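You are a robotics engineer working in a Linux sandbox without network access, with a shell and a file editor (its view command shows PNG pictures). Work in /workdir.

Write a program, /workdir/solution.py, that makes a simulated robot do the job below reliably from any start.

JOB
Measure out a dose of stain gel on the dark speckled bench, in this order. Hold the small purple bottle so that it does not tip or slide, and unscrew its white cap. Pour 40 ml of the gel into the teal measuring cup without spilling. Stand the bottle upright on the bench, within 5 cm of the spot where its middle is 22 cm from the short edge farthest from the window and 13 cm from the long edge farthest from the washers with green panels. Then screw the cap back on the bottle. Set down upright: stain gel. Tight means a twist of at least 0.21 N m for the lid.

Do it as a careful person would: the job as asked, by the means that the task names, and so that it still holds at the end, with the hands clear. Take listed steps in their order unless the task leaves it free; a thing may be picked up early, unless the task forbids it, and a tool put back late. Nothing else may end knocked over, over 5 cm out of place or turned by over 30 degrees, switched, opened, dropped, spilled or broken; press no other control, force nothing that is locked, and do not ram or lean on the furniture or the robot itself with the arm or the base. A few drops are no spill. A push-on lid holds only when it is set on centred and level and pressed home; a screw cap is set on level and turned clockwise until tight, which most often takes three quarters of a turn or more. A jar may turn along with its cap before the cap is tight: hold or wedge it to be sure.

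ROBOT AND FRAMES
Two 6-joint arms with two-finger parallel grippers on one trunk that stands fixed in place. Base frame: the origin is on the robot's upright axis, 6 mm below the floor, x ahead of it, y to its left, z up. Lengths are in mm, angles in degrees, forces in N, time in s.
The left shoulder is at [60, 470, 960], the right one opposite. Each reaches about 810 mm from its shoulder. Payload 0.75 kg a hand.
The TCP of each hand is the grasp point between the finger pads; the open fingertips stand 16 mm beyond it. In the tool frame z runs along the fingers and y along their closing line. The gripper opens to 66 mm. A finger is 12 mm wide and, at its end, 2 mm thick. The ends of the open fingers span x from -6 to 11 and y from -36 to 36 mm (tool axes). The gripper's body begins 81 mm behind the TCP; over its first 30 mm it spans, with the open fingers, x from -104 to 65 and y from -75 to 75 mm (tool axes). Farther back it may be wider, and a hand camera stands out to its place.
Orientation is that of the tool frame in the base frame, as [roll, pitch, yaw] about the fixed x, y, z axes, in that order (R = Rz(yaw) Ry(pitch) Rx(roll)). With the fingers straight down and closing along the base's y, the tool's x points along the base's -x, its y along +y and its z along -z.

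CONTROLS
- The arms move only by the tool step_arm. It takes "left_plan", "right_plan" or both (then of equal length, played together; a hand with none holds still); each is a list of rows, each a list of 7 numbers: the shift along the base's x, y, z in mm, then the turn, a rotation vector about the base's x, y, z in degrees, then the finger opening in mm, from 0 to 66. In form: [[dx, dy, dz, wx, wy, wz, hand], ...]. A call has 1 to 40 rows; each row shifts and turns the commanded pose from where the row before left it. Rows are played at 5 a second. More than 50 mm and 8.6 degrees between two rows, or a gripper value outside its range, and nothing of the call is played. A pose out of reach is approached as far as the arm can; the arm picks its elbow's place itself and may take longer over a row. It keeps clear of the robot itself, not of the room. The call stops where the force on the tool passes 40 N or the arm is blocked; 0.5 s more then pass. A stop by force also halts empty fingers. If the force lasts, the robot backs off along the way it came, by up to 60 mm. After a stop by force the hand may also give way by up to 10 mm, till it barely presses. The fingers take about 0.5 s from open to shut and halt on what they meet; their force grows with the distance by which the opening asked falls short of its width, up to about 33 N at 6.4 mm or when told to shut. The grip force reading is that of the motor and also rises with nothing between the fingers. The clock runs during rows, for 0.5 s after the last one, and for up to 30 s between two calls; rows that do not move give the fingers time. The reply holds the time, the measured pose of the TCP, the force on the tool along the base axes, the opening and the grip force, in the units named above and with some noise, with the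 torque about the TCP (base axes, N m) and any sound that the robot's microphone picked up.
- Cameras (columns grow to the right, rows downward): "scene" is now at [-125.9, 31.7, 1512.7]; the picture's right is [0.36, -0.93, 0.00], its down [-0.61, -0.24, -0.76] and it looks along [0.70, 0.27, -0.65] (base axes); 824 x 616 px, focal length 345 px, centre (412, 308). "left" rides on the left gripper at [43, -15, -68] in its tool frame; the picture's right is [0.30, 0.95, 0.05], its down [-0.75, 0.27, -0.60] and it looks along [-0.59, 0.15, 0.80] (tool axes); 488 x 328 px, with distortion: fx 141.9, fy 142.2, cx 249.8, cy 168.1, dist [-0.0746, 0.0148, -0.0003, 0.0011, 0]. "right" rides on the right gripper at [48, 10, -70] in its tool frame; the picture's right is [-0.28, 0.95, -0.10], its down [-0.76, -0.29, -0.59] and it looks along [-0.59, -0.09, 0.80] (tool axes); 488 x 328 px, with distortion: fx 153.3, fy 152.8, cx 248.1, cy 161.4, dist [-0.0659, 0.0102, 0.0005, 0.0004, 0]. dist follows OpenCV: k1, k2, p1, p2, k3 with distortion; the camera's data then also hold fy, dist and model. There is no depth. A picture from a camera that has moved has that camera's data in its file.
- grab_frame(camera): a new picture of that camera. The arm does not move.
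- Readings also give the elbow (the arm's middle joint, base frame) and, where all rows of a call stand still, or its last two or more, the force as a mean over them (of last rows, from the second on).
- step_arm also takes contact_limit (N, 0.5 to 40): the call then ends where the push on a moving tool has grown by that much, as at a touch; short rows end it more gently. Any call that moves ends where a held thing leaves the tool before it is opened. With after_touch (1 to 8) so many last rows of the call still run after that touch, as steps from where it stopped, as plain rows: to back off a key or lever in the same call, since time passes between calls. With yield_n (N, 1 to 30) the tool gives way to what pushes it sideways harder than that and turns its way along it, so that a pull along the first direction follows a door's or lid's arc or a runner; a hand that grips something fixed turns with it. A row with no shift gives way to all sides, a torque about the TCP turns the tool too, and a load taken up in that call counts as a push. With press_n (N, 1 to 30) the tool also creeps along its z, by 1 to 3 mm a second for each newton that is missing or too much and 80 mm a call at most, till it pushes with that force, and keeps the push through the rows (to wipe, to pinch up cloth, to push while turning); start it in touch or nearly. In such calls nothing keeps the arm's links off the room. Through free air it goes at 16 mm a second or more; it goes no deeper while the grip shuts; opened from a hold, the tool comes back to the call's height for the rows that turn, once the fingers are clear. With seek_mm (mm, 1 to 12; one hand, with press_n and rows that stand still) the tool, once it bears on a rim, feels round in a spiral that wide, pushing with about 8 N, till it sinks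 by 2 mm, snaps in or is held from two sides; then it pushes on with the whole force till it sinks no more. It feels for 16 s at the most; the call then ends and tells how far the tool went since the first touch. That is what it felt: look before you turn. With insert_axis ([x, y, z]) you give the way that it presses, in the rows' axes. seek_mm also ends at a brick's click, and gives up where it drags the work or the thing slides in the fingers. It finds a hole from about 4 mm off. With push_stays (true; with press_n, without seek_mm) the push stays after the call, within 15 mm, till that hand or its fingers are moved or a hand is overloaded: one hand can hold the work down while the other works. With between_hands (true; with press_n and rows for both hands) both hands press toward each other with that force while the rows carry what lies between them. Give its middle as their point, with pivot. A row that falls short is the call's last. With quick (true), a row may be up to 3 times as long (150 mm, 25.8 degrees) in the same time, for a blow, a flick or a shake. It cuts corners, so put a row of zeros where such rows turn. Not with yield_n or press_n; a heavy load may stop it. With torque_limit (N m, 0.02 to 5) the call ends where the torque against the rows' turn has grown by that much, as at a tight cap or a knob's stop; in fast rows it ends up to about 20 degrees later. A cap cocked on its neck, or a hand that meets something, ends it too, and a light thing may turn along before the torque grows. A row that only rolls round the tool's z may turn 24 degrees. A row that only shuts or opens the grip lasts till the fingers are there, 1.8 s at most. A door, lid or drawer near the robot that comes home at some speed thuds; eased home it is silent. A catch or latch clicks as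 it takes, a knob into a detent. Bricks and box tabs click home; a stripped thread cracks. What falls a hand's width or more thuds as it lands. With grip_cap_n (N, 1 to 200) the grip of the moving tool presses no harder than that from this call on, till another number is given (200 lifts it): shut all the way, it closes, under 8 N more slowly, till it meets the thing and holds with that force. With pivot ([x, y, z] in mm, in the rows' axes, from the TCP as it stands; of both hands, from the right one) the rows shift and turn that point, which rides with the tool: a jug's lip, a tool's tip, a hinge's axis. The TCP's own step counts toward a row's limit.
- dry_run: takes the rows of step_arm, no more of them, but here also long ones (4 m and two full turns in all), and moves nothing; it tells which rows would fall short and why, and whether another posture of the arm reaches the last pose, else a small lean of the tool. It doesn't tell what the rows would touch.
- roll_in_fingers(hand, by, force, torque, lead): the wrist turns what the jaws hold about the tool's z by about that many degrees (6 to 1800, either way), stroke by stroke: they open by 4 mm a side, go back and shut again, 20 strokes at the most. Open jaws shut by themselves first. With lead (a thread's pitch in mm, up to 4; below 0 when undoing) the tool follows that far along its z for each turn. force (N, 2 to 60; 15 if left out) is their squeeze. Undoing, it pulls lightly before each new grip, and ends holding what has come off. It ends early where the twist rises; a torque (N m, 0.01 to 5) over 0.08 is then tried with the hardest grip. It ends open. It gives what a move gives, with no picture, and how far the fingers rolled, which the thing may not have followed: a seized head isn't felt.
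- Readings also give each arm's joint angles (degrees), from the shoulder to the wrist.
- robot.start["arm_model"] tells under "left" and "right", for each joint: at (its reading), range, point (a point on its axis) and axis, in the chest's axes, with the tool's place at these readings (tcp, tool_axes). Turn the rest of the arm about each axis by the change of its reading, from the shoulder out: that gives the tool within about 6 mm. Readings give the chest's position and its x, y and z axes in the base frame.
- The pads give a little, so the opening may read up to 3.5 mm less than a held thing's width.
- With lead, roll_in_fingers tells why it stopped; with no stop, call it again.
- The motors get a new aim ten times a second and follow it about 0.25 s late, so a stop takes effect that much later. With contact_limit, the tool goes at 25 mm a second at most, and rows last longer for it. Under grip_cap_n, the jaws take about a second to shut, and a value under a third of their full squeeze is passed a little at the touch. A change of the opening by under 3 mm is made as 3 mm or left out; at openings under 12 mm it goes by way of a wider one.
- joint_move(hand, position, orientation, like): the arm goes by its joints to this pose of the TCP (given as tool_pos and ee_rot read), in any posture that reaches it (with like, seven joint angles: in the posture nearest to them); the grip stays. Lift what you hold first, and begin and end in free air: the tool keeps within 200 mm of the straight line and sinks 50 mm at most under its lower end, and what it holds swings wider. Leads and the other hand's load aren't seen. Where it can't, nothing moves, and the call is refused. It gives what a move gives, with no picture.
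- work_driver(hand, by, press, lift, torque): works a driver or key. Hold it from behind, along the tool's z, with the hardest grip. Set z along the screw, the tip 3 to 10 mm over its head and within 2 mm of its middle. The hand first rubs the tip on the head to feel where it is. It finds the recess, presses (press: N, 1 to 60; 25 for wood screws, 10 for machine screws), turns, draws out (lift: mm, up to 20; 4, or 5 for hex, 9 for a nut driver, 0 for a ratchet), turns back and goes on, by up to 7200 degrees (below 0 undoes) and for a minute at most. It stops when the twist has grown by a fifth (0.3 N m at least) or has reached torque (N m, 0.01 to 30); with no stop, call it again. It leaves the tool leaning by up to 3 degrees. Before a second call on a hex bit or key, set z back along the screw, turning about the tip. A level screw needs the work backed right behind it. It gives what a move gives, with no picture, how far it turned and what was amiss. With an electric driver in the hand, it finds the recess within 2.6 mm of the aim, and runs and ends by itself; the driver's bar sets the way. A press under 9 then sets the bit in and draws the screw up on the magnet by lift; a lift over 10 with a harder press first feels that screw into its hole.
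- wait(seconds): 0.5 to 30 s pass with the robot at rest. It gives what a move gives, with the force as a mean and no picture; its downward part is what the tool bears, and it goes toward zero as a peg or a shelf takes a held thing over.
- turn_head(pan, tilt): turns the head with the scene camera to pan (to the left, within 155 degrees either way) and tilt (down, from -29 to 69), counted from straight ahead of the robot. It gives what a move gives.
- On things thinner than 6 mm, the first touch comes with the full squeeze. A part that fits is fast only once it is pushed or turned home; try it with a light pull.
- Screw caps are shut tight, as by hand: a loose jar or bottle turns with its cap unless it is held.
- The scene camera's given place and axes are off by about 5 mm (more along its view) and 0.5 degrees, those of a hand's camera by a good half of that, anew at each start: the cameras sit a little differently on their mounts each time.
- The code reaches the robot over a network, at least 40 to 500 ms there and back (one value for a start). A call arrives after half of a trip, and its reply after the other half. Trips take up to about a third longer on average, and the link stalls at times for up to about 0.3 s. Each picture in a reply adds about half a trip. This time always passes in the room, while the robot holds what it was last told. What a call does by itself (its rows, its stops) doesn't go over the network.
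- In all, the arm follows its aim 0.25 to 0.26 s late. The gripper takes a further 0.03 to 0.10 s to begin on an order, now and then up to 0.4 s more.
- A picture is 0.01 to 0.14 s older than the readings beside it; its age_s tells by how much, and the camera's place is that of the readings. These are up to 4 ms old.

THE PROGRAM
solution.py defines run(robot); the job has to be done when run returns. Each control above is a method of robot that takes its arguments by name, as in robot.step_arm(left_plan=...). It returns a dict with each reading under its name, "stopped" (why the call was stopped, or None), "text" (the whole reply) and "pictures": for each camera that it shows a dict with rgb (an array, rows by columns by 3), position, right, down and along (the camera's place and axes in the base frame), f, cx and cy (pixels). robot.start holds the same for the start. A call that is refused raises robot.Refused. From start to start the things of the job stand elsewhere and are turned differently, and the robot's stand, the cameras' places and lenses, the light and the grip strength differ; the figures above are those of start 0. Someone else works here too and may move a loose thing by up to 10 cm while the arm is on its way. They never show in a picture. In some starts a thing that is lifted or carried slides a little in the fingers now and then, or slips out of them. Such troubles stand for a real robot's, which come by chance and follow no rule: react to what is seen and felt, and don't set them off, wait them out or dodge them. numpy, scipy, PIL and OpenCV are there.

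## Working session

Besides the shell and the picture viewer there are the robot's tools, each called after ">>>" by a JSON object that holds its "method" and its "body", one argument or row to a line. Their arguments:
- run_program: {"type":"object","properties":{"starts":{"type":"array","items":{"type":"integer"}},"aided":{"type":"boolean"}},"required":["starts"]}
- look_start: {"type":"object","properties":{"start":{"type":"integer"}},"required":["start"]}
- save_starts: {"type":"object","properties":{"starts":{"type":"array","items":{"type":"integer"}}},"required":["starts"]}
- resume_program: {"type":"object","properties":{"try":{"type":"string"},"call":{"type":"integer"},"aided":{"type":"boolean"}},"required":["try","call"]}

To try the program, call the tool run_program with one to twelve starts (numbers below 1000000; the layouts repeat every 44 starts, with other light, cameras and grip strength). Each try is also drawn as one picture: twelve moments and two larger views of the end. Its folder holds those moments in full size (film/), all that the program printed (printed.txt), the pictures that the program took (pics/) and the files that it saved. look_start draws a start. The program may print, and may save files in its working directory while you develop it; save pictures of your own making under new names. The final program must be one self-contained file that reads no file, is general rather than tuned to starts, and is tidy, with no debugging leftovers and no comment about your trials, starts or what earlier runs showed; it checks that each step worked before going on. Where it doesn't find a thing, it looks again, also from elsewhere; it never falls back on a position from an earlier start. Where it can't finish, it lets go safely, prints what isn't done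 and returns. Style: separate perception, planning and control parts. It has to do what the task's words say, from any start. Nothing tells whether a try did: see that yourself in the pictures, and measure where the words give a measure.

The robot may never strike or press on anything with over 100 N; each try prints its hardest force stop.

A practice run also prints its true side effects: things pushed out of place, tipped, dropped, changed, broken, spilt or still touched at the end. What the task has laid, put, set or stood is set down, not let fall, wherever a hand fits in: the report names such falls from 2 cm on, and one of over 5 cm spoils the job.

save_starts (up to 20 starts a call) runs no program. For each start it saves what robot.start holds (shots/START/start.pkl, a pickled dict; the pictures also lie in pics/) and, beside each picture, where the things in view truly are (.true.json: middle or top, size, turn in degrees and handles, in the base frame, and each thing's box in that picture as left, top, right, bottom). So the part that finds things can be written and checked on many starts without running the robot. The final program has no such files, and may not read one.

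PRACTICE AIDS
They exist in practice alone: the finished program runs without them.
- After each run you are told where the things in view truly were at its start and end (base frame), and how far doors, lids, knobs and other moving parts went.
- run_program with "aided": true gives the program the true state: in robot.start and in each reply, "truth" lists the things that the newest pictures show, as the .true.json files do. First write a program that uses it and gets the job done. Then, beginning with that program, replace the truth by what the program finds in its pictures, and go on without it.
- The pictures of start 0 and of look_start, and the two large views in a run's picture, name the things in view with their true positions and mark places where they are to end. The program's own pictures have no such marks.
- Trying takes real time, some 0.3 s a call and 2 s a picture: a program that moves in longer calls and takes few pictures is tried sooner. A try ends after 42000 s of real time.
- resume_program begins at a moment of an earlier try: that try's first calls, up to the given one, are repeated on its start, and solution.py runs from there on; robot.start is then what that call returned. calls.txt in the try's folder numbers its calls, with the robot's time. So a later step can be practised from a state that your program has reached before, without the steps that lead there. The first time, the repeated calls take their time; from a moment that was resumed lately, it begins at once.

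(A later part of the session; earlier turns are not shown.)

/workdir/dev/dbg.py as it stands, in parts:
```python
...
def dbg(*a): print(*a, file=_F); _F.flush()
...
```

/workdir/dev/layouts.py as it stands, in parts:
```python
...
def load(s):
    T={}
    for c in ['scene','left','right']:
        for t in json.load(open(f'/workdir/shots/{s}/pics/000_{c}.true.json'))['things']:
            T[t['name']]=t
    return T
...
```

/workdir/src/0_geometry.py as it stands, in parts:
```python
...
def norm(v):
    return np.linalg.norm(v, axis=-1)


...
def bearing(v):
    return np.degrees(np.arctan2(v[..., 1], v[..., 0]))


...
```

>>> {"method": "run_program", "body": {
  "starts": [0,4,10,13,30,41],
  "aided": true
}}

```text
start 0: the program ran to its end; ended at 154 s after 102 calls; force stops 0; side effects: stain bottle is still touched; picture: runs/013_start0/film.png
truly, at the start (base frame, mm): stain gel bottle middle [497.0, -44.0, 950.0], turned 31.0 degrees; measuring cup middle [635.0, -12.0, 923.0], turned -123.0 degrees; folding bench top top [1213.0, 114.0, 886.0], turned -4.0 degrees; lid middle [497.0, -44.0, 1006.0], turned 31.0 degrees; yellow cleaning cloth middle [442.0, 165.0, 887.0], its own corners [[515.0, 57.0, 888.0], [534.0, 253.0, 887.0], [376.0, 270.0, 887.0], [357.0, 74.0, 887.0]], 100% lying open; dolly peg middle [421.0, 321.0, 897.0], turned -9.0 degrees; dolly peg middle [425.0, 347.0, 897.0], turned -9.0 degrees; dolly peg middle [429.0, 373.0, 897.0], turned -9.0 degrees; detergent pod middle [598.0, 166.0, 899.0], turned -30.0 degrees; dolly peg middle [524.0, 305.0, 897.0], turned 171.0 degrees; dolly peg middle [433.0, 398.0, 897.0], turned -9.0 degrees; peg tray middle [481.0, 365.0, 903.0], turned -9.0 degrees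; dolly peg middle [528.0, 331.0, 897.0], turned 171.0 degrees
truly, at the end (base frame, mm): stain gel bottle middle [518.0, -26.0, 952.0], turned 28.0 degrees; measuring cup middle [635.0, -12.0, 923.0], turned -123.0 degrees; folding bench top top [1213.0, 114.0, 886.0], turned -4.0 degrees; lid middle [522.0, -39.0, 1008.0], turned 154.0 degrees; detergent pod middle [639.0, 139.0, 899.0], turned -27.0 degrees; detergent pod middle [598.0, 166.0, 899.0], turned -30.0 degrees; yellow cleaning cloth middle [442.0, 165.0, 887.0], its own corners [[515.0, 57.0, 888.0], [534.0, 253.0, 887.0], [376.0, 270.0, 887.0], [357.0, 74.0, 887.0]], 100% lying open; detergent pod middle [691.0, 113.0, 899.0], turned -28.0 degrees; pod tub middle [658.0, 161.0, 908.0], turned -31.0 degrees; detergent pod middle [673.0, 178.0, 899.0], turned -33.0 degrees; detergent pod middle [629.0, 208.0, 899.0], turned -34.0 degrees; detergent pod middle [719.0, 157.0, 899.0], turned -27.0 degrees; dolly peg middle [421.0, 321.0, 897.0], turned -9.0 degrees; dolly peg middle [532.0, 356.0, 897.0], turned 171.0 degrees; dolly peg middle [425.0, 347.0, 897.0], turned -9.0 degrees; peg tray middle [481.0, 365.0, 903.0], turned -9.0 degrees
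truly, parts that move: spray bottle trigger turns from 0 (shut) to 20 (open) degrees: -0 at the start, -0 to -0 on the way, -0 at the end
lution.py", line 1299, in unscrew
    foot = self.pinch_cap(foot, hold.low, 200)
  File "solution.py", line 1541, in g
    r = f(*a, **k); dbg('>', name, _fmt(r), f'T{time.time()-_T0:.0f}' if r is None else ''); return r
  File "solution.py", line 1250, in pinch_cap
    seen = self.see_cap(foot)
  File "solution.py", line 1541, in g
    r = f(*a, **k); dbg('>', name, _fmt(r), f'T{time.time()-_T0:.0f}' if r is None else ''); return r
  File "solution.py", line 1243, in see_cap
    raise Trouble("the cap isn't to be seen on the bottle")
<run_path>.Trouble: the cap isn't to be seen on the bottle

start 4: the program ran to its end; ended at 194 s after 128 calls; force stops 0; side effects: stain bottle is still touched; picture: runs/013_start4/film.png
truly, at the start (base frame, mm): stain gel bottle middle [388.0, 132.0, 953.0], turned -178.0 degrees; measuring cup middle [694.0, 114.0, 927.0], turned -116.0 degrees; folding bench top top [1143.0, 360.0, 889.0], turned 1.0 degrees; lid middle [388.0, 132.0, 1010.0], turned -167.0 degrees; yellow cleaning cloth middle [371.0, 348.0, 890.0], its own corners [[452.0, 247.0, 891.0], [455.0, 443.0, 890.0], [296.0, 448.0, 890.0], [293.0, 251.0, 890.0]], 100% lying open; detergent pod middle [527.0, 360.0, 903.0], turned 47.0 degrees; detergent pod middle [564.0, 324.0, 903.0], turned 51.0 degrees; detergent pod middle [564.0, 400.0, 903.0], turned 48.0 degrees; pod tub middle [578.0, 383.0, 912.0], turned 50.0 degrees; dolly peg middle [387.0, 524.0, 900.0], turned 28.0 degrees; detergent pod middle [597.0, 360.0, 903.0], turned 54.0 degrees; dolly peg middle [375.0, 546.0, 900.0],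 turned 28.0 degrees
truly, at the end (base frame, mm): stain gel bottle middle [386.0, 132.0, 955.0], turned -176.0 degrees; measuring cup middle [694.0, 114.0, 927.0], turned -116.0 degrees; folding bench top top [1143.0, 360.0, 889.0], turned 1.0 degrees; lid middle [387.0, 124.0, 1014.0], turned -130.0 degrees; yellow cleaning cloth middle [371.0, 348.0, 890.0], its own corners [[452.0, 247.0, 891.0], [455.0, 443.0, 890.0], [296.0, 448.0, 890.0], [293.0, 251.0, 890.0]], 100% lying open; detergent pod middle [564.0, 324.0, 903.0], turned 51.0 degrees; detergent pod middle [527.0, 360.0, 903.0], turned 47.0 degrees; detergent pod middle [597.0, 360.0, 903.0], turned 54.0 degrees; pod tub middle [578.0, 383.0, 912.0], turned 50.0 degrees; detergent pod middle [564.0, 400.0, 903.0], turned 48.0 degrees; blank card drawer middle [609.0, 37.0, 726.0], slid to 54.7 (shut 0.0, open 300.0); detergent pod middle [630.0, 408.0, 903.0], turned 53.0 degrees; detergent pod middle [591.0, 442.0, 903.0], turned 54.0 degrees; dolly peg middle [387.0, 524.0, 900.0], turned 28.0 degrees; dolly peg middle [375.0, 546.0, 900.0], turned 28.0 degrees; dolly peg middle [363.0, 569.0, 900.0], turned 28.0 degrees
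truly, parts that move: spray bottle trigger turns from 0 (shut) to 20 (open) degrees: -0 at the start, -0 to -0 on the way, -0 at the end; blank card drawer slides from 0 (shut) to 300 (open) mm: 54.7 at the start, 54.7 to 54.7 on the way, 54.7 at the end
lution.py", line 1299, in unscrew
    foot = self.pinch_cap(foot, hold.low, 200)
  File "solution.py", line 1541, in g
    r = f(*a, **k); dbg('>', name, _fmt(r), f'T{time.time()-_T0:.0f}' if r is None else ''); return r
  File "solution.py", line 1250, in pinch_cap
    seen = self.see_cap(foot)
  File "solution.py", line 1541, in g
    r = f(*a, **k); dbg('>', name, _fmt(r), f'T{time.time()-_T0:.0f}' if r is None else ''); return r
  File "solution.py", line 1243, in see_cap
    raise Trouble("the cap isn't to be seen on the bottle")
<run_path>.Trouble: the cap isn't to be seen on the bottle

start 10: the program ran to its end; ended at 579 s after 325 calls; force stops 0; side effects: measure tipped; spilled 40 ml or g; measure was pushed out of place; measure is still touched; something was spilt; picture: runs/013_start10/film.png
truly, at the start (base frame, mm): stain gel bottle middle [557.0, 148.0, 946.0], turned 146.0 degrees; measuring cup middle [690.0, 96.0, 920.0], turned -36.0 degrees; folding bench top top [1151.0, 258.0, 882.0], turned -2.0 degrees; yellow cleaning cloth middle [379.0, 289.0, 883.0], its own corners [[454.0, 183.0, 884.0], [468.0, 379.0, 883.0], [309.0, 392.0, 883.0], [296.0, 196.0, 883.0]], 100% lying open; lid middle [557.0, 148.0, 1003.0], turned -153.0 degrees; detergent pod middle [525.0, 290.0, 895.0], turned -35.0 degrees; dolly peg middle [397.0, 471.0, 893.0], turned 27.0 degrees; dolly peg middle [385.0, 494.0, 893.0], turned 27.0 degrees; detergent pod middle [564.0,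 259.0, 895.0], turned -32.0 degrees; dolly peg middle [373.0, 518.0, 893.0], turned 27.0 degrees; detergent pod middle [559.0, 330.0, 895.0], turned -39.0 degrees; pod tub middle [585.0, 280.0, 904.0], turned -36.0 degrees; dolly peg middle [362.0, 541.0, 893.0], turned 27.0 degrees; detergent pod middle [601.0, 295.0, 895.0], turned -38.0 degrees; detergent pod middle [613.0, 229.0, 895.0], turned -34.0 degrees; dolly peg middle [350.0, 564.0, 893.0], turned 27.0 degrees
truly, at the end (base frame, mm): stain gel bottle middle [450.0, 8.0, 946.0], turned 74.0 degrees; measuring cup middle [696.0, 85.0, 1009.0], turned 9.0 degrees; folding bench top top [1151.0, 258.0, 882.0], turned -2.0 degrees; detergent pod middle [613.0, 229.0, 895.0], turned -34.0 degrees; detergent pod middle [645.0, 270.0, 895.0], turned -33.0 degrees; sponge middle [834.0, 219.0, 898.0]; detergent pod middle [564.0, 259.0, 895.0], turned -32.0 degrees; pod tub middle [585.0, 280.0, 904.0], turned -36.0 degrees; detergent pod middle [601.0, 295.0, 895.0], turned -38.0 degrees; lid middle [450.0, 8.0, 1002.0], turned -111.0 degrees; detergent pod middle [525.0, 290.0, 895.0], turned -35.0 degrees; detergent pod middle [559.0, 330.0, 895.0], turned -39.0 degrees; blank card drawer middle [599.0, -33.0, 719.0], slid to 51.9 (shut 0.0, open 300.0); opened detergent bottle middle [699.0, 432.0, 981.0], turned 5.0 degrees; lid middle [699.0, 432.0, 1072.0], turned 5.0 degrees; opened softener bottle middle [796.0, 447.0, 981.0], turned 39.0 degrees
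truly, parts that move: spray bottle trigger turns from 0 (shut) to 20 (open) degrees: -0 at the start, -0 to -0 on the way, -0 at the end; blank card drawer slides from 0 (shut) to 300 (open) mm: 51.9 at the start, 51.9 to 51.9 on the way, 51.9 at the end
The cup holds 41 ml.

start 13: the program ran to its end; ended at 371 s after 277 calls; force stops 0; side effects: measure tipped; spilled 38 ml or g; measure was pushed out of place; measure is still touched; something was spilt; picture: runs/013_start13/film.png
truly, at the start (base frame, mm): stain gel bottle middle [523.0, -114.0, 935.0], turned 164.0 degrees; measuring cup middle [510.0, -202.0, 908.0], turned -99.0 degrees; folding bench top top [1213.0, 143.0, 871.0], turned -1.0 degrees; lid middle [523.0, -114.0, 992.0], turned -120.0 degrees; dolly peg middle [414.0, 474.0, 882.0], turned 1.0 degrees; dolly peg middle [414.0, 500.0, 882.0], turned 1.0 degrees; dolly peg middle [415.0, 448.0, 882.0], turned 1.0 degrees; dolly peg middle [415.0, 422.0, 882.0], turned 1.0 degrees; dolly peg middle [416.0, 396.0, 882.0], turned 1.0 degrees; peg tray middle [467.0, 449.0, 888.0], turned 1.0 degrees; dolly peg middle [519.0, 476.0, 882.0], turned -179.0 degrees; dolly peg middle [519.0, 502.0, 882.0], turned -179.0 degrees; dolly peg middle [520.0, 450.0, 882.0], turned -179.0 degrees; spray bottle trigger middle [654.0, 501.0, 1096.0], turned to -0.0 degrees (shut 0.0, open 20.0); dolly peg middle [520.0, 424.0, 882.0], turned -179.0 degrees; dolly peg middle [521.0, 398.0, 882.0], turned -179.0 degrees
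truly, at the end (base frame, mm): stain gel bottle middle [500.0, -99.0, 935.0], turned 155.0 degrees; measuring cup middle [516.0, -190.0, 1006.0], turned 143.0 degrees; folding bench top top [1213.0, 143.0, 871.0], turned -1.0 degrees; lid middle [500.0, -99.0, 994.0], turned -123.0 degrees; spray bottle trigger middle [654.0, 501.0, 1096.0], turned to -0.0 degrees (shut 0.0, open 20.0); spray bottle middle [682.0, 478.0, 1006.0], turned -39.0 degrees; peg tray middle [467.0, 449.0, 888.0], turned 1.0 degrees; dolly peg middle [519.0, 476.0, 882.0], turned -179.0 degrees; dolly peg middle [520.0, 450.0, 882.0], turned -179.0 degrees; dolly peg middle [519.0, 502.0, 882.0], turned -179.0 degrees; dolly peg middle [414.0, 474.0, 882.0], turned 1.0 degrees; dolly peg middle [415.0, 448.0, 882.0], turned 1.0 degrees; dolly peg middle [414.0, 500.0, 882.0], turned 1.0 degrees; dolly peg middle [520.0, 424.0, 882.0], turned -179.0 degrees; dolly peg middle [415.0, 422.0, 882.0], turned 1.0 degrees; dolly peg middle [521.0, 398.0, 882.0], turned -179.0 degrees
truly, parts that move: spray bottle trigger turns from 0 (shut) to 20 (open) degrees: -0 at the start, -0 to -0 on the way, -0 at the end
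The cup holds 39 ml.
the cap isn't to be seen on the bottle

start 30: the program ran to its end; ended at 286 s after 157 calls; force stops 0; side effects: none; picture: runs/013_start30/film.png
truly, at the start (base frame, mm): stain gel bottle middle [447.0, -158.0, 940.0], turned -52.0 degrees; measuring cup middle [732.0, -192.0, 914.0], turned 121.0 degrees; folding bench top top [1235.0, 74.0, 876.0], turned -4.0 degrees; lid middle [447.0, -158.0, 996.0], turned -52.0 degrees; dolly peg middle [467.0, 397.0, 887.0], turned -7.0 degrees; dolly peg middle [463.0, 371.0, 887.0], turned -7.0 degrees; dolly peg middle [460.0, 345.0, 887.0], turned -7.0 degrees; dolly peg middle [457.0, 320.0, 887.0], turned -7.0 degrees; dolly peg middle [454.0, 294.0, 887.0], turned -7.0 degrees; peg tray middle [512.0, 339.0, 893.0], turned -7.0 degrees; dolly peg middle [571.0, 384.0, 887.0], turned 173.0 degrees; spray bottle trigger middle [695.0, 409.0, 1101.0], turned to -0.0 degrees (shut 0.0, open 20.0); dolly peg middle [567.0, 358.0, 887.0], turned 173.0 degrees; dolly peg middle [564.0, 332.0, 887.0], turned 173.0 degrees; dolly peg middle [561.0, 307.0, 887.0], turned 173.0 degrees; dolly peg middle [558.0, 281.0, 887.0], turned 173.0 degrees
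truly, at the end (base frame, mm): stain gel bottle middle [447.0, -158.0, 940.0], turned -52.0 degrees; measuring cup middle [732.0, -192.0, 914.0], turned 121.0 degrees; folding bench top top [1235.0, 74.0, 876.0], turned -4.0 degrees; spray bottle trigger middle [695.0, 409.0, 1101.0], turned to -0.0 degrees (shut 0.0, open 20.0); dolly peg middle [467.0, 397.0, 887.0], turned -7.0 degrees; dolly peg middle [463.0, 371.0, 887.0], turned -7.0 degrees; dolly peg middle [460.0, 345.0, 887.0], turned -7.0 degrees; dolly peg middle [571.0, 384.0, 887.0], turned 173.0 degrees; peg tray middle [512.0, 339.0, 893.0], turned -7.0 degrees; spray bottle middle [721.0, 436.0, 1011.0], turned 46.0 degrees; dolly peg middle [457.0, 320.0, 887.0], turned -7.0 degrees; dolly peg middle [567.0, 358.0, 887.0], turned 173.0 degrees; dolly peg middle [454.0, 294.0, 887.0], turned -7.0 degrees; dolly peg middle [564.0, 332.0, 887.0], turned 173.0 degrees; dolly peg middle [561.0, 307.0, 887.0], turned 173.0 degrees; lid middle [447.0, -158.0, 996.0], turned -52.0 degrees
truly, parts that move: spray bottle trigger turns from 0 (shut) to 20 (open) degrees: -0 at the start, -0 to -0 on the way, -0 at the end; blank card drawer slides from 0 (shut) to 300 (open) mm: 51.1 at the start, 51.1 to 51.1 on the way, 51.1 at the end
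Traceback (most recent call last):
  File "solution.py", line 1554, in run
    try: _run(robot)
         ~~~~^^^^^^^
  File "solution.py", line 1495, in run
    job.take_bottle(); job.unscrew()
    ~~~~~~~~~~~~~~~^^
  File "solution.py", line 1541, in g
    r = f(*a, **k); dbg('>', name, _fmt(r), f'T{time.time()-_T0:.0f}' if r is None else ''); return r
  File "solution.py", line 1223, in take_bottle
    raise Trouble("the bottle couldn't be taken")
<run_path>.Trouble: the bottle couldn't be taken

start 41: the program ran to its end; ended at 93 s after 59 calls; force stops 3, the hardest at 44 N; side effects: none; picture: runs/013_start41/film.png
truly, at the start (base frame, mm): stain gel bottle middle [437.0, -447.0, 942.0], turned -141.0 degrees; measuring cup middle [336.0, -649.0, 916.0], turned -41.0 degrees; folding bench top top [635.0, -1107.0, 878.0], turned -93.0 degrees; lid middle [437.0, -447.0, 999.0], turned -141.0 degrees
truly, at the end (base frame, mm): stain gel bottle middle [452.0, -450.0, 942.0], turned 131.0 degrees; measuring cup middle [336.0, -649.0, 916.0], turned -41.0 degrees; folding bench top top [635.0, -1107.0, 878.0], turned -93.0 degrees; lid middle [452.0, -450.0, 999.0], turned 131.0 degrees; detergent pod middle [600.0, -540.0, 892.0], turned -126.0 degrees; detergent pod middle [566.0, -588.0, 892.0], turned -128.0 degrees; detergent pod middle [633.0, -504.0, 892.0], turned -129.0 degrees; pod tub middle [618.0, -563.0, 901.0], turned -130.0 degrees; detergent pod middle [633.0, -580.0, 892.0], turned -132.0 degrees; detergent pod middle [605.0, -622.0, 892.0], turned -127.0 degrees; detergent pod middle [670.0, -541.0, 892.0], turned -133.0 degrees; yellow cleaning cloth middle [675.0, -336.0, 879.0], its own corners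 [[567.0, -410.0, 880.0], [764.0, -426.0, 880.0], [779.0, -268.0, 879.0], [583.0, -252.0, 879.0]], 100% lying open; blank card drawer middle [402.0, -555.0, 716.0], slid to 0.0 (shut 0.0, open 300.0); sponge middle [555.0, -802.0, 895.0]; opened detergent bottle middle [805.0, -664.0, 977.0], turned -62.0 degrees
truly, parts that move: blank card drawer slides from 0 (shut) to 300 (open) mm: 0 at the start, 0 to 0 on the way, 0 at the end
```

```bash
cd /workdir && cat > dev/sh.sh <<'E'
#!/bin/sh
# compact view of dbg.txt: sh.sh 013_start0
sed -e 's/ er=.*M=\[[^]]*, \([^],]*\)\]/ Mz=\1/' -e "s/, '')/)/g" -e 's/\.0,/,/g' -e 's/\.0\]/]/g' -e 's/  */ /g' -e "s/np.float64//g" -e 's/array//g' -e 's/\[ /[/g' -e "s/'//g" -e 's/ (mea, [^)]*)//' -e 's/, /,/g' -e 's/ t=[0-9.]*//' -e 's/\. / /g' -e 's/\.\]/]/g' -e 's/<.*View object.*>//' -e 's/ g=[0-9.]*//' /workdir/runs/$1/dbg.txt
E
sh dev/sh.sh 013_start0 | sed -n '/grasp_bottle/,/Traceback/p' | cut -c1-170
```

```text
> grasp_bottle True 
> take_bottle None T142
 #57 step14 r p=[449 -73.1 1059 ] e=[3.1 -2.9 -1.8] Mz=0.25 w=48.0 q=[54 13 113 38 -44 -28] 
 #58 step2 r p=[443.7 -68 1038.6] e=[-2.2 2.2 -1.1] Mz=-0.01 w=48.0 q=[55 16 114 36 -48 -25] 
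 #59 step2 r p=[444.6 -69.7 1006 ] e=[-1.3 0.5 1.3] Mz=0.05 w=48.0 q=[55 20 116 33 -52 -21] 
 #60 look right (sta,[496,-43,950],28,0) (lid,[496,-43,1006],28,0)
> see_cap S([493.5 -42.5 885.4] [-0.8 0.2] 0.64) 
 #61 step6 r p=[491.7 -41.4 1005.9] e=[-1.8 1.1 -0.5] Mz=0.07 w=47.7 q=[52 27 103 32 -46 -22] 
 #62 step1 r p=[493.3 -40.5 1005.7] e=[-0.2 2 -0.6] Mz=0.05 w=47.7 q=[52 27 102 32 -45 -23] 
 #63 step1 r p=[493.9 -41.4 1005.8] e=[0.4 1.1 -0.6] Mz=0.08 w=48.0 q=[52 27 103 31 -45 -22] 
 #64 look right (sta,[500,-40,950],29,0) (lid,[500,-40,1006],29,0)
> find_upright S([497.5 -39.1 885.7] [-0.4 0.2] 0.38) 
> see_cap S([497.5 -39.1 885.7] [-0.4 0.2] 0.38) 
 #65 step1 r p=[496.4 -40.7 1007.1] e=[-0.2 -1.9 0.4] Mz=0.25 w=47.7 q=[52 28 102 32 -46 -23] 
 #66 look right (sta,[503,-38,950],29,0) (lid,[502,-38,1006],29,0)
> find_upright S([499.3 -37.1 885.5] [-0.2 0.2] 0.37) 
> see_cap S([499.3 -37.1 885.5] [-0.2 0.2] 0.37) 
 #67 step1 r p=[499.9 -38.3 1006.8] e=[1.1 -1.6 0.3] Mz=0.27 w=47.4 q=[52 28 101 33 -45 -24] 
 #68 look right (sta,[505,-36,950],30,0) (lid,[505,-36,1006],30,0)
> find_upright S([502.2 -34.7 885.6] [-0.2 0.2] 0.36) 
> see_cap S([502.2 -34.7 885.6] [-0.2 0.2] 0.36) 
 #69 step2 r p=[499.2 -36.7 1004.8] e=[0.4 0 -1.7] Mz=0.05 w=21.1 q=[52 28 101 33 -44 -24] 
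> pinch_cap [501.9 -34.4 885.6] 
 #70 step14 r p=[499.9 -33.1 1005 ] e=[-2 1.3 -0.4] Mz=-0.35 w=21.1 q=[27 43 74 -80 -71 63] 
> sweep (65.35 True) 
 #71 step1 r p=[499.9 -33.2 1005.1] e=[0 -0.1 0.1] Mz=0.36 w=21.1 q=[27 43 74 -80 -71 63] 
 #72 step2 r p=[499.9 -33.2 1005 ] e=[0 -0.1 0 ] Mz=-0.01 w=48.0 q=[27 43 74 -80 -71 63] 
 #73 step14 r p=[509.2 -42.9 1003.5] e=[9.3 -9.7 -1.5] Mz=1.14 w=47.0 q=[50 29 100 33 -45 -24] 
> sweep (66.65 True) 
> release_cap [499.9 -33.2 884.1] 
 #74 step2 r p=[508.7 -43.1 1003.6] e=[8.7 -9.8 -1.5] Mz=1.28 w=46.4 q=[51 29 100 34 -45 -25] 
 #75 step2 r p=[504.1 -36.3 1006.6] e=[4.2 -3 1.5] Mz=0.47 w=46.7 q=[51 29 100 33 -45 -23] 
 #76 step1 r p=[502.2 -33.8 1008 ] e=[2.3 -0.6 3 ] Mz=0.34 w=47.0 q=[52 29 100 32 -45 -23] 
 #77 step1 r p=[501.2 -32.8 1007.9] e=[1.3 0.4 2.9] Mz=0.42 w=47.0 q=[52 29 99 33 -45 -23] 
 #78 step1 r p=[499.5 -32.9 1007.7] e=[-0.4 0.3 2.7] Mz=0.43 w=47.4 q=[52 29 100 33 -45 -23] 
 #79 look right (sta,[508,-33,950],29,1) (lid,[507,-34,1007],94,1)
> find_upright S([505.1 -31.3 886 ] [-0.3 -0.5] 0.32) 
> see_cap S([505.1 -31.3 886 ] [-0.3 -0.5] 0.32) 
 #80 step1 r p=[500.5 -31.4 1008.3] e=[-4 0.9 1.3] Mz=0.37 w=47.0 q=[52 29 99 33 -44 -24] 
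 #81 step1 r p=[502 -30.6 1008.2] e=[-2.5 1.7 1.1] Mz=0.42 w=47.0 q=[52 29 99 32 -44 -24] 
 #82 step1 r p=[503.3 -29.8 1008.6] e=[-1.2 2.5 1.5] Mz=0.91 w=47.4 q=[52 29 99 33 -44 -24] 
 #83 step1 r p=[503.4 -30 1008.4] e=[-1.1 2.3 1.3] Mz=0.58 w=47.7 q=[52 29 99 33 -44 -24] 
 #84 step1 r p=[503.6 -29.7 1008.1] e=[-0.9 2.6 1 ] Mz=0.18 w=47.7 q=[51 29 99 32 -44 -23] 
 #85 look right (sta,[512,-30,950],30,1) (lid,[511,-31,1007],94,1)
> find_upright S([508.7 -28.4 886.1] [-0.3 -0.3] 0.33) 
> see_cap S([508.7 -28.4 886.1] [-0.3 -0.3] 0.33) 
 #86 step1 r p=[505.9 -28.2 1008.4] e=[-2.3 0.8 1.3] Mz=0.82 w=47.4 q=[51 30 98 33 -44 -24] 
 #87 step1 r p=[506.7 -27.6 1008.4] e=[-1.5 1.3 1.3] Mz=0.71 w=47.7 q=[51 30 98 33 -43 -24] 
 #88 step1 r p=[507 -27.4 1008.3] e=[-1.2 1.5 1.2] Mz=0.61 w=47.7 q=[51 30 97 33 -43 -24] 
 #89 step1 r p=[507.1 -27.6 1008.2] e=[-1.1 1.4 1.1] Mz=0.78 w=48.0 q=[51 30 97 33 -43 -24] 
 #90 step1 r p=[507.2 -27.8 1008.2] e=[-1 1.2 1.1] Mz=0.77 w=48.3 q=[51 30 97 33 -43 -24] 
 #91 look right (sta,[515,-27,950],30,1) (lid,[515,-28,1007],95,1)
> find_upright S([511.9 -25.6 885.9] [-0.2 -0.2] 0.33) 
> see_cap S([511.9 -25.6 885.9] [-0.2 -0.2] 0.33) 
 #92 step2 r p=[508 -27.8 1003.6] e=[-0.2 1.2 -3.5] Mz=0.1 w=22.1 q=[51 31 97 33 -44 -25] 
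> pinch_cap [511.8 -25.8 885.9] 
 #93 step14 r p=[511.6 -26.8 1003.8] e=[-0.2 -1 -0.3] Mz=-0.45 w=22.1 q=[28 46 69 -80 -71 65] 
> sweep (65.32 True) 
 #94 step1 r p=[511.3 -27 1003.8] e=[-0.3 -0.2 0 ] Mz=-0.44 w=22.1 q=[27 46 69 -80 -71 65] 
 #95 step2 r p=[510.6 -26.8 1004.1] e=[-1 0 0.3] Mz=-0.32 w=48.3 q=[27 46 69 -80 -71 65] 
 #96 step14 r p=[525.1 -42 999.3] e=[13.8 -15 -4.5] Mz=2.3 w=46.1 q=[49 31 97 32 -43 -25] 
> sweep (67.33 True) 
> release_cap [511.3 -27 882.8] 
 #97 step3 r p=[524.8 -42 999.1] e=[13.5 -15 -4.7] Mz=0.94 w=45.8 q=[50 31 97 34 -44 -25] 
 #98 step3 r p=[524.7 -40.2 999.6] e=[13.4 -13.2 -4.2] Mz=1.06 w=45.4 q=[50 31 96 34 -43 -24] 
 #99 step2 r p=[524.2 -39.2 1001 ] e=[12.9 -12.2 -2.8] Mz=1.05 w=45.8 q=[50 31 96 33 -43 -24] 
 #100 step2 r p=[520.1 -34.8 1004.4] e=[8.8 -7.9 0.6] Mz=1.07 w=45.8 q=[50 31 96 32 -44 -23] 
 #101 step2 r p=[519.4 -35.9 1004.1] e=[8.1 -8.9 0.3] Mz=0.67 w=46.4 q=[50 31 97 32 -43 -24] 
 #102 look right (sta,[518,-26,952],28,14) (lid,[522,-39,1008],154,14)
> find_upright None T261
Traceback (most recent call last):
```

```bash
cd /workdir && sh dev/sh.sh 013_start41 | sed -n '/^top/,$p' | cut -c1-230; grep -E "step1[0-9]" runs/013_start41/dbg.txt | tail -9 | grep -o "F=[^M]*" | tr '\n' ' '; sh dev/sh.sh 013_start30 | grep -E "^> (find_up|calib)" | head -22
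```

```text
top S([437.3 -452.9 879.7] [0.1 -0.6] 0.56)
 #36 step6 r p=[436.8 -453.7 1002.3] e=[-0.4 -0.8 -0.4] Mz=0.13 w=65.9 q=[1 4 96 6 79 4] 
 #37 look right (sta,[437,-447,942],-141,0) (lid,[437,-447,999],-141,0)
at S([437.4 -453 879.4] [0.1 -0.5] 0.62)
 #38 step2 r p=[436.8 -453.7 1001.8] e=[-0.4 -0.8 -0.9] Mz=0.01 w=24.3 q=[1 4 96 6 79 4] 
 #39 look right (sta,[437,-447,942],-141,0) (lid,[437,-447,999],-141,0)
 #40 step14 r p=[437.5 -453.2 1001.1] e=[0.2 -0.3 -1.6] Mz=-0.17 w=24.3 q=[2 5 95 5 80 -34] 
 #41 look right (sta,[437,-446,942],-104,0) (lid,[437,-446,999],-104,0)
 #42 step14 r p=[438 -452.6 998.5] e=[0.8 0.3 -4.2] Mz=-0.18 w=24.0 q=[3 6 95 1 81 -71] 
 #43 look right (sta,[437,-446,942],-71,0) (lid,[437,-446,999],-71,0)
 #44 step14 r p=[439.6 -452.8 998.7] e=[2.4 0.1 -4 ] Mz=0.05 w=23.7 q=[3 6 95 1 80 -72] stopped in row 3 (right hand): the force on the tool passed its limit at 40 N (the readings are from after the stop); the commanded pose is no
 #45 look right (sta,[438,-446,943],-70,1) (lid,[439,-446,999],-70,1)
 #46 step14 r p=[441.1 -452.9 997.9] e=[3.8 -0 -4.8] Mz=0.18 w=23.7 q=[3 5 96 1 78 -33] [stops so far: 1,the hardest at 40 N]
 #47 look right (sta,[441,-446,942],-109,0) (lid,[441,-446,999],-109,0)
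 #48 step14 r p=[441.9 -453.4 997.6] e=[4.6 -0.5 -5.1] Mz=0.16 w=23.7 q=[4 4 97 1 77 8] [stops so far: 1,the hardest at 40 N]
 #49 look right (sta,[442,-447,942],-150,0) (lid,[442,-447,999],-150,0)
 #50 step14 r p=[442 -455.5 997.3] e=[4.8 -2.6 -5.4] Mz=0.13 w=23.7 q=[4 4 98 -1 76 48] [stops so far: 1,the hardest at 40 N]
 #51 look right (sta,[442,-450,942],171,0) (lid,[442,-450,999],170,0)
 #52 step14 r p=[443.9 -455.1 994.1] e=[6.7 -2.2 -8.6] Mz=0.18 w=22.7 q=[4 4 99 -2 74 89] [stops so far: 1,the hardest at 40 N]
 #53 look right (sta,[444,-450,943],131,1) (lid,[444,-450,999],131,1)
 #54 step14 r p=[444.7 -455.2 993.4] e=[7.4 -2.3 -9.3] Mz=0.01 w=22.7 q=[4 4 99 -2 74 89] stopped in row 4 (right hand): the force on the tool passed its limit at 44 N (the readings are from after the stop); the commanded pose is 
 #55 look right (sta,[445,-450,942],131,0) (lid,[445,-450,999],131,0)
 #56 step14 r p=[448.7 -455.4 993.4] e=[11.4 -2.5 -9.3] Mz=0.02 w=23.4 q=[4 3 101 -2 70 89] stopped in row 8 (right hand): the force on the tool passed its limit at 40 N (the readings are from after the stop); the commanded pose i
 #57 look right (sta,[450,-450,943],131,1) (lid,[449,-450,999],131,1)
 #58 step8 r p=[450 -456.6 1055.5] e=[12.7 -3.6 52.8] Mz=-0.01 w=60.2 q=[4 2 89 -2 84 89] [stops so far: 3,the hardest at 44 N]
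 #59 look right (sta,[452,-450,942],131,0) (lid,[452,-450,999],131,0)
F=[-14.9  -0.7  16.8]  F=[-17.8  -1.7  26. ]  F=[ 0.6 -0.3  0.9]  F=[10.2 -0.5 18.7]  F=[13.7 -0.5 19.9]  F=[ 0.8 -1.7 12.9]  F=[-1.4 -1.2 21. ]  F=[-2.4  0.5  1.9]  F=[-0.4  0.8  3.9]  > find_upright S([456 -156.3 866.7] [0.1 0.3] 0.67) 
> find_upright S([725.5 -184.9 877.6] [0 0] 0.65) 
> find_upright S([448.7 -157.5 875 ] [-0.1 0.3] 0.67) 
> find_upright S([725.3 -188.9 878.3] [0 0.1] 0.67) 
> find_upright S([483.5 -204 868.2] [-0.4 -0.3] 0.51) 
> find_upright S([736.4 -183.7 878.3] [0 -0] 0.54) 
> find_upright S([457 -155.2 876.2] [-0.1 0.3] 0.67) 
> find_upright S([749.5 -185.8 873.5] [-0.2 -0.2] 0.60) 
> find_upright S([456.5 -154.3 878.1] [0 0.4] 0.66) 
> find_upright S([741 -184.6 877.5] [0 0] 0.67) 
> find_upright S([455.7 -155 877.6] [0.3 0.3] 0.49) 
> find_upright S([737 -184 877.2] [0.1 0 ] 0.53) 
> find_upright S([455.3 -153.1 879.7] [0.3 -0 ] 0.50) 
> find_upright S([736.2 -182 878.5] [0.1 -0 ] 0.47) 
> find_upright S([455.4 -153.2 878.1] [0.1 0.3] 0.61) 
> find_upright None T81
> calibrate None T81
> find_upright S([451.5 -161.6 871.4] [0.1 0.4] 0.67) 
> find_upright S([720.1 -191.7 882.3] [0 0.2] 0.68) 
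> find_upright None T128
> find_upright S([728.4 -190 877.9] [-0.1 -0 ] 0.79) 
> find_upright S([438.3 -161.9 880.3] [-0.1 -0 ] 0.61) 
```

```bash
cd /workdir && ls runs/013_start0/film | tr '\n' ' '; sh dev/sh.sh 013_start30 | grep -E "^> (find_up|calib)" | sed -n '20,46p' | sed 's/> find_upright//' | paste - -; grep -h "stopped in row" runs/013_start41/dbg.txt runs/013_start10/dbg.txt | sed 's/.*stopped in/stopped in/' | cut -c1-420 | sed -n '1p;4p'; cd dev; python - <<'E'
from lib import *
for r in ('0','4','10','13'):
    L=pickle.load(open(f'../runs/013_start{r}/log.pkl','rb'))
    g=[(l['n'],round(bearing(l['poses']['left'][1][:,2])),round(bearing(l['poses']['right'][1][:,2]))) for l in L if norm(l['poses']['left'][0]-l['poses']['right'][0])<70]
    print(r,g[:2],g[-1])
fs=sorted(glob.glob('../runs/013_start0/film/*'));print(cv2.imread(fs[-1]).shape)
E
```

```text
00_0s.png 01_13s.png 02_17s.png 03_26s.png 04_39s.png 05_56s.png 06_69s.png 07_88s.png 08_99s.png 09_117s.png 10_131s.png 11_154s.png  None T128	 S([728.4 -190 877.9] [-0.1 -0 ] 0.79) 
 S([438.3 -161.9 880.3] [-0.1 -0 ] 0.61) 	 None T128
 S([436.3 -160.7 878.8] [-0 -0] 0.57) 	 S([722 -193.8 879.5] [-0 -0] 0.77) 
 S([433 -156.7 875.9] [0.4 -0.2] 0.50) 	 S([727.6 -189 878 ] [-0.1 -0.1] 0.73) 
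 S([436.8 -156.6 875.6] [-0 0.3] 0.44) 	 S([732.2 -192.8 875.9] [-0.1 -0 ] 0.74) 
 S([437 -154.5 878.4] [-0.4 -0 ] 0.48) 	 S([730.3 -191 877.3] [-0 0.1] 0.60) 
> calibrate None T129	 S([440.4 -162.8 877.8] [-0.1 0.5] 0.51) 
 S([441 -161.6 887.3] [0 0.4] 0.29) 	 S([449.4 -164.7 870.9] [0.1 0.3] 0.67) 
 S([714.8 -195.9 884.7] [0 0.2] 0.67) 	 S([440.6 -163 877.9] [0 0.6] 0.51) 
 S([442.3 -158.2 880.7] [-0.3 -0.9] 0.33) 	 S([449.1 -164.8 871 ] [0.1 0.4] 0.68) 
 S([714.7 -196.1 884.5] [0 0.1] 0.69) 	 S([440.6 -162.7 877.6] [-0.1 0.4] 0.50) 
 S([441 -162 887] [-0 0.4] 0.29) 	 S([443.8 -163.5 875.9] [-0.1 0.4] 0.67) 
 S([714.3 -196.1 884.5] [0 0.1] 0.71) 	 S([440.4 -162.8 877.7] [-0.1 0.5] 0.52) 
 S([441.8 -158.8 880.1] [-0.1 -0.8] 0.33) 	
stopped in row 3 (right hand): the force on the tool passed its limit at 40 N (the readings are from after the stop); the commanded pose is now the measured one']
stopped in row 4 (right hand): the torque grew by the amount asked; the commanded pose is now the measured one']
0 [(64, -69, 30), (66, -69, 30)] (102, -67, 29)
4 [(64, -76, 27), (71, -76, 26)] (128, -77, 26)
10 [(95, -73, 26), (102, -73, 26)] (301, -80, 73)
13 [(96, -104, 62), (99, -104, 62)] (253, -68, 15)
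(400, 640, 3)
```

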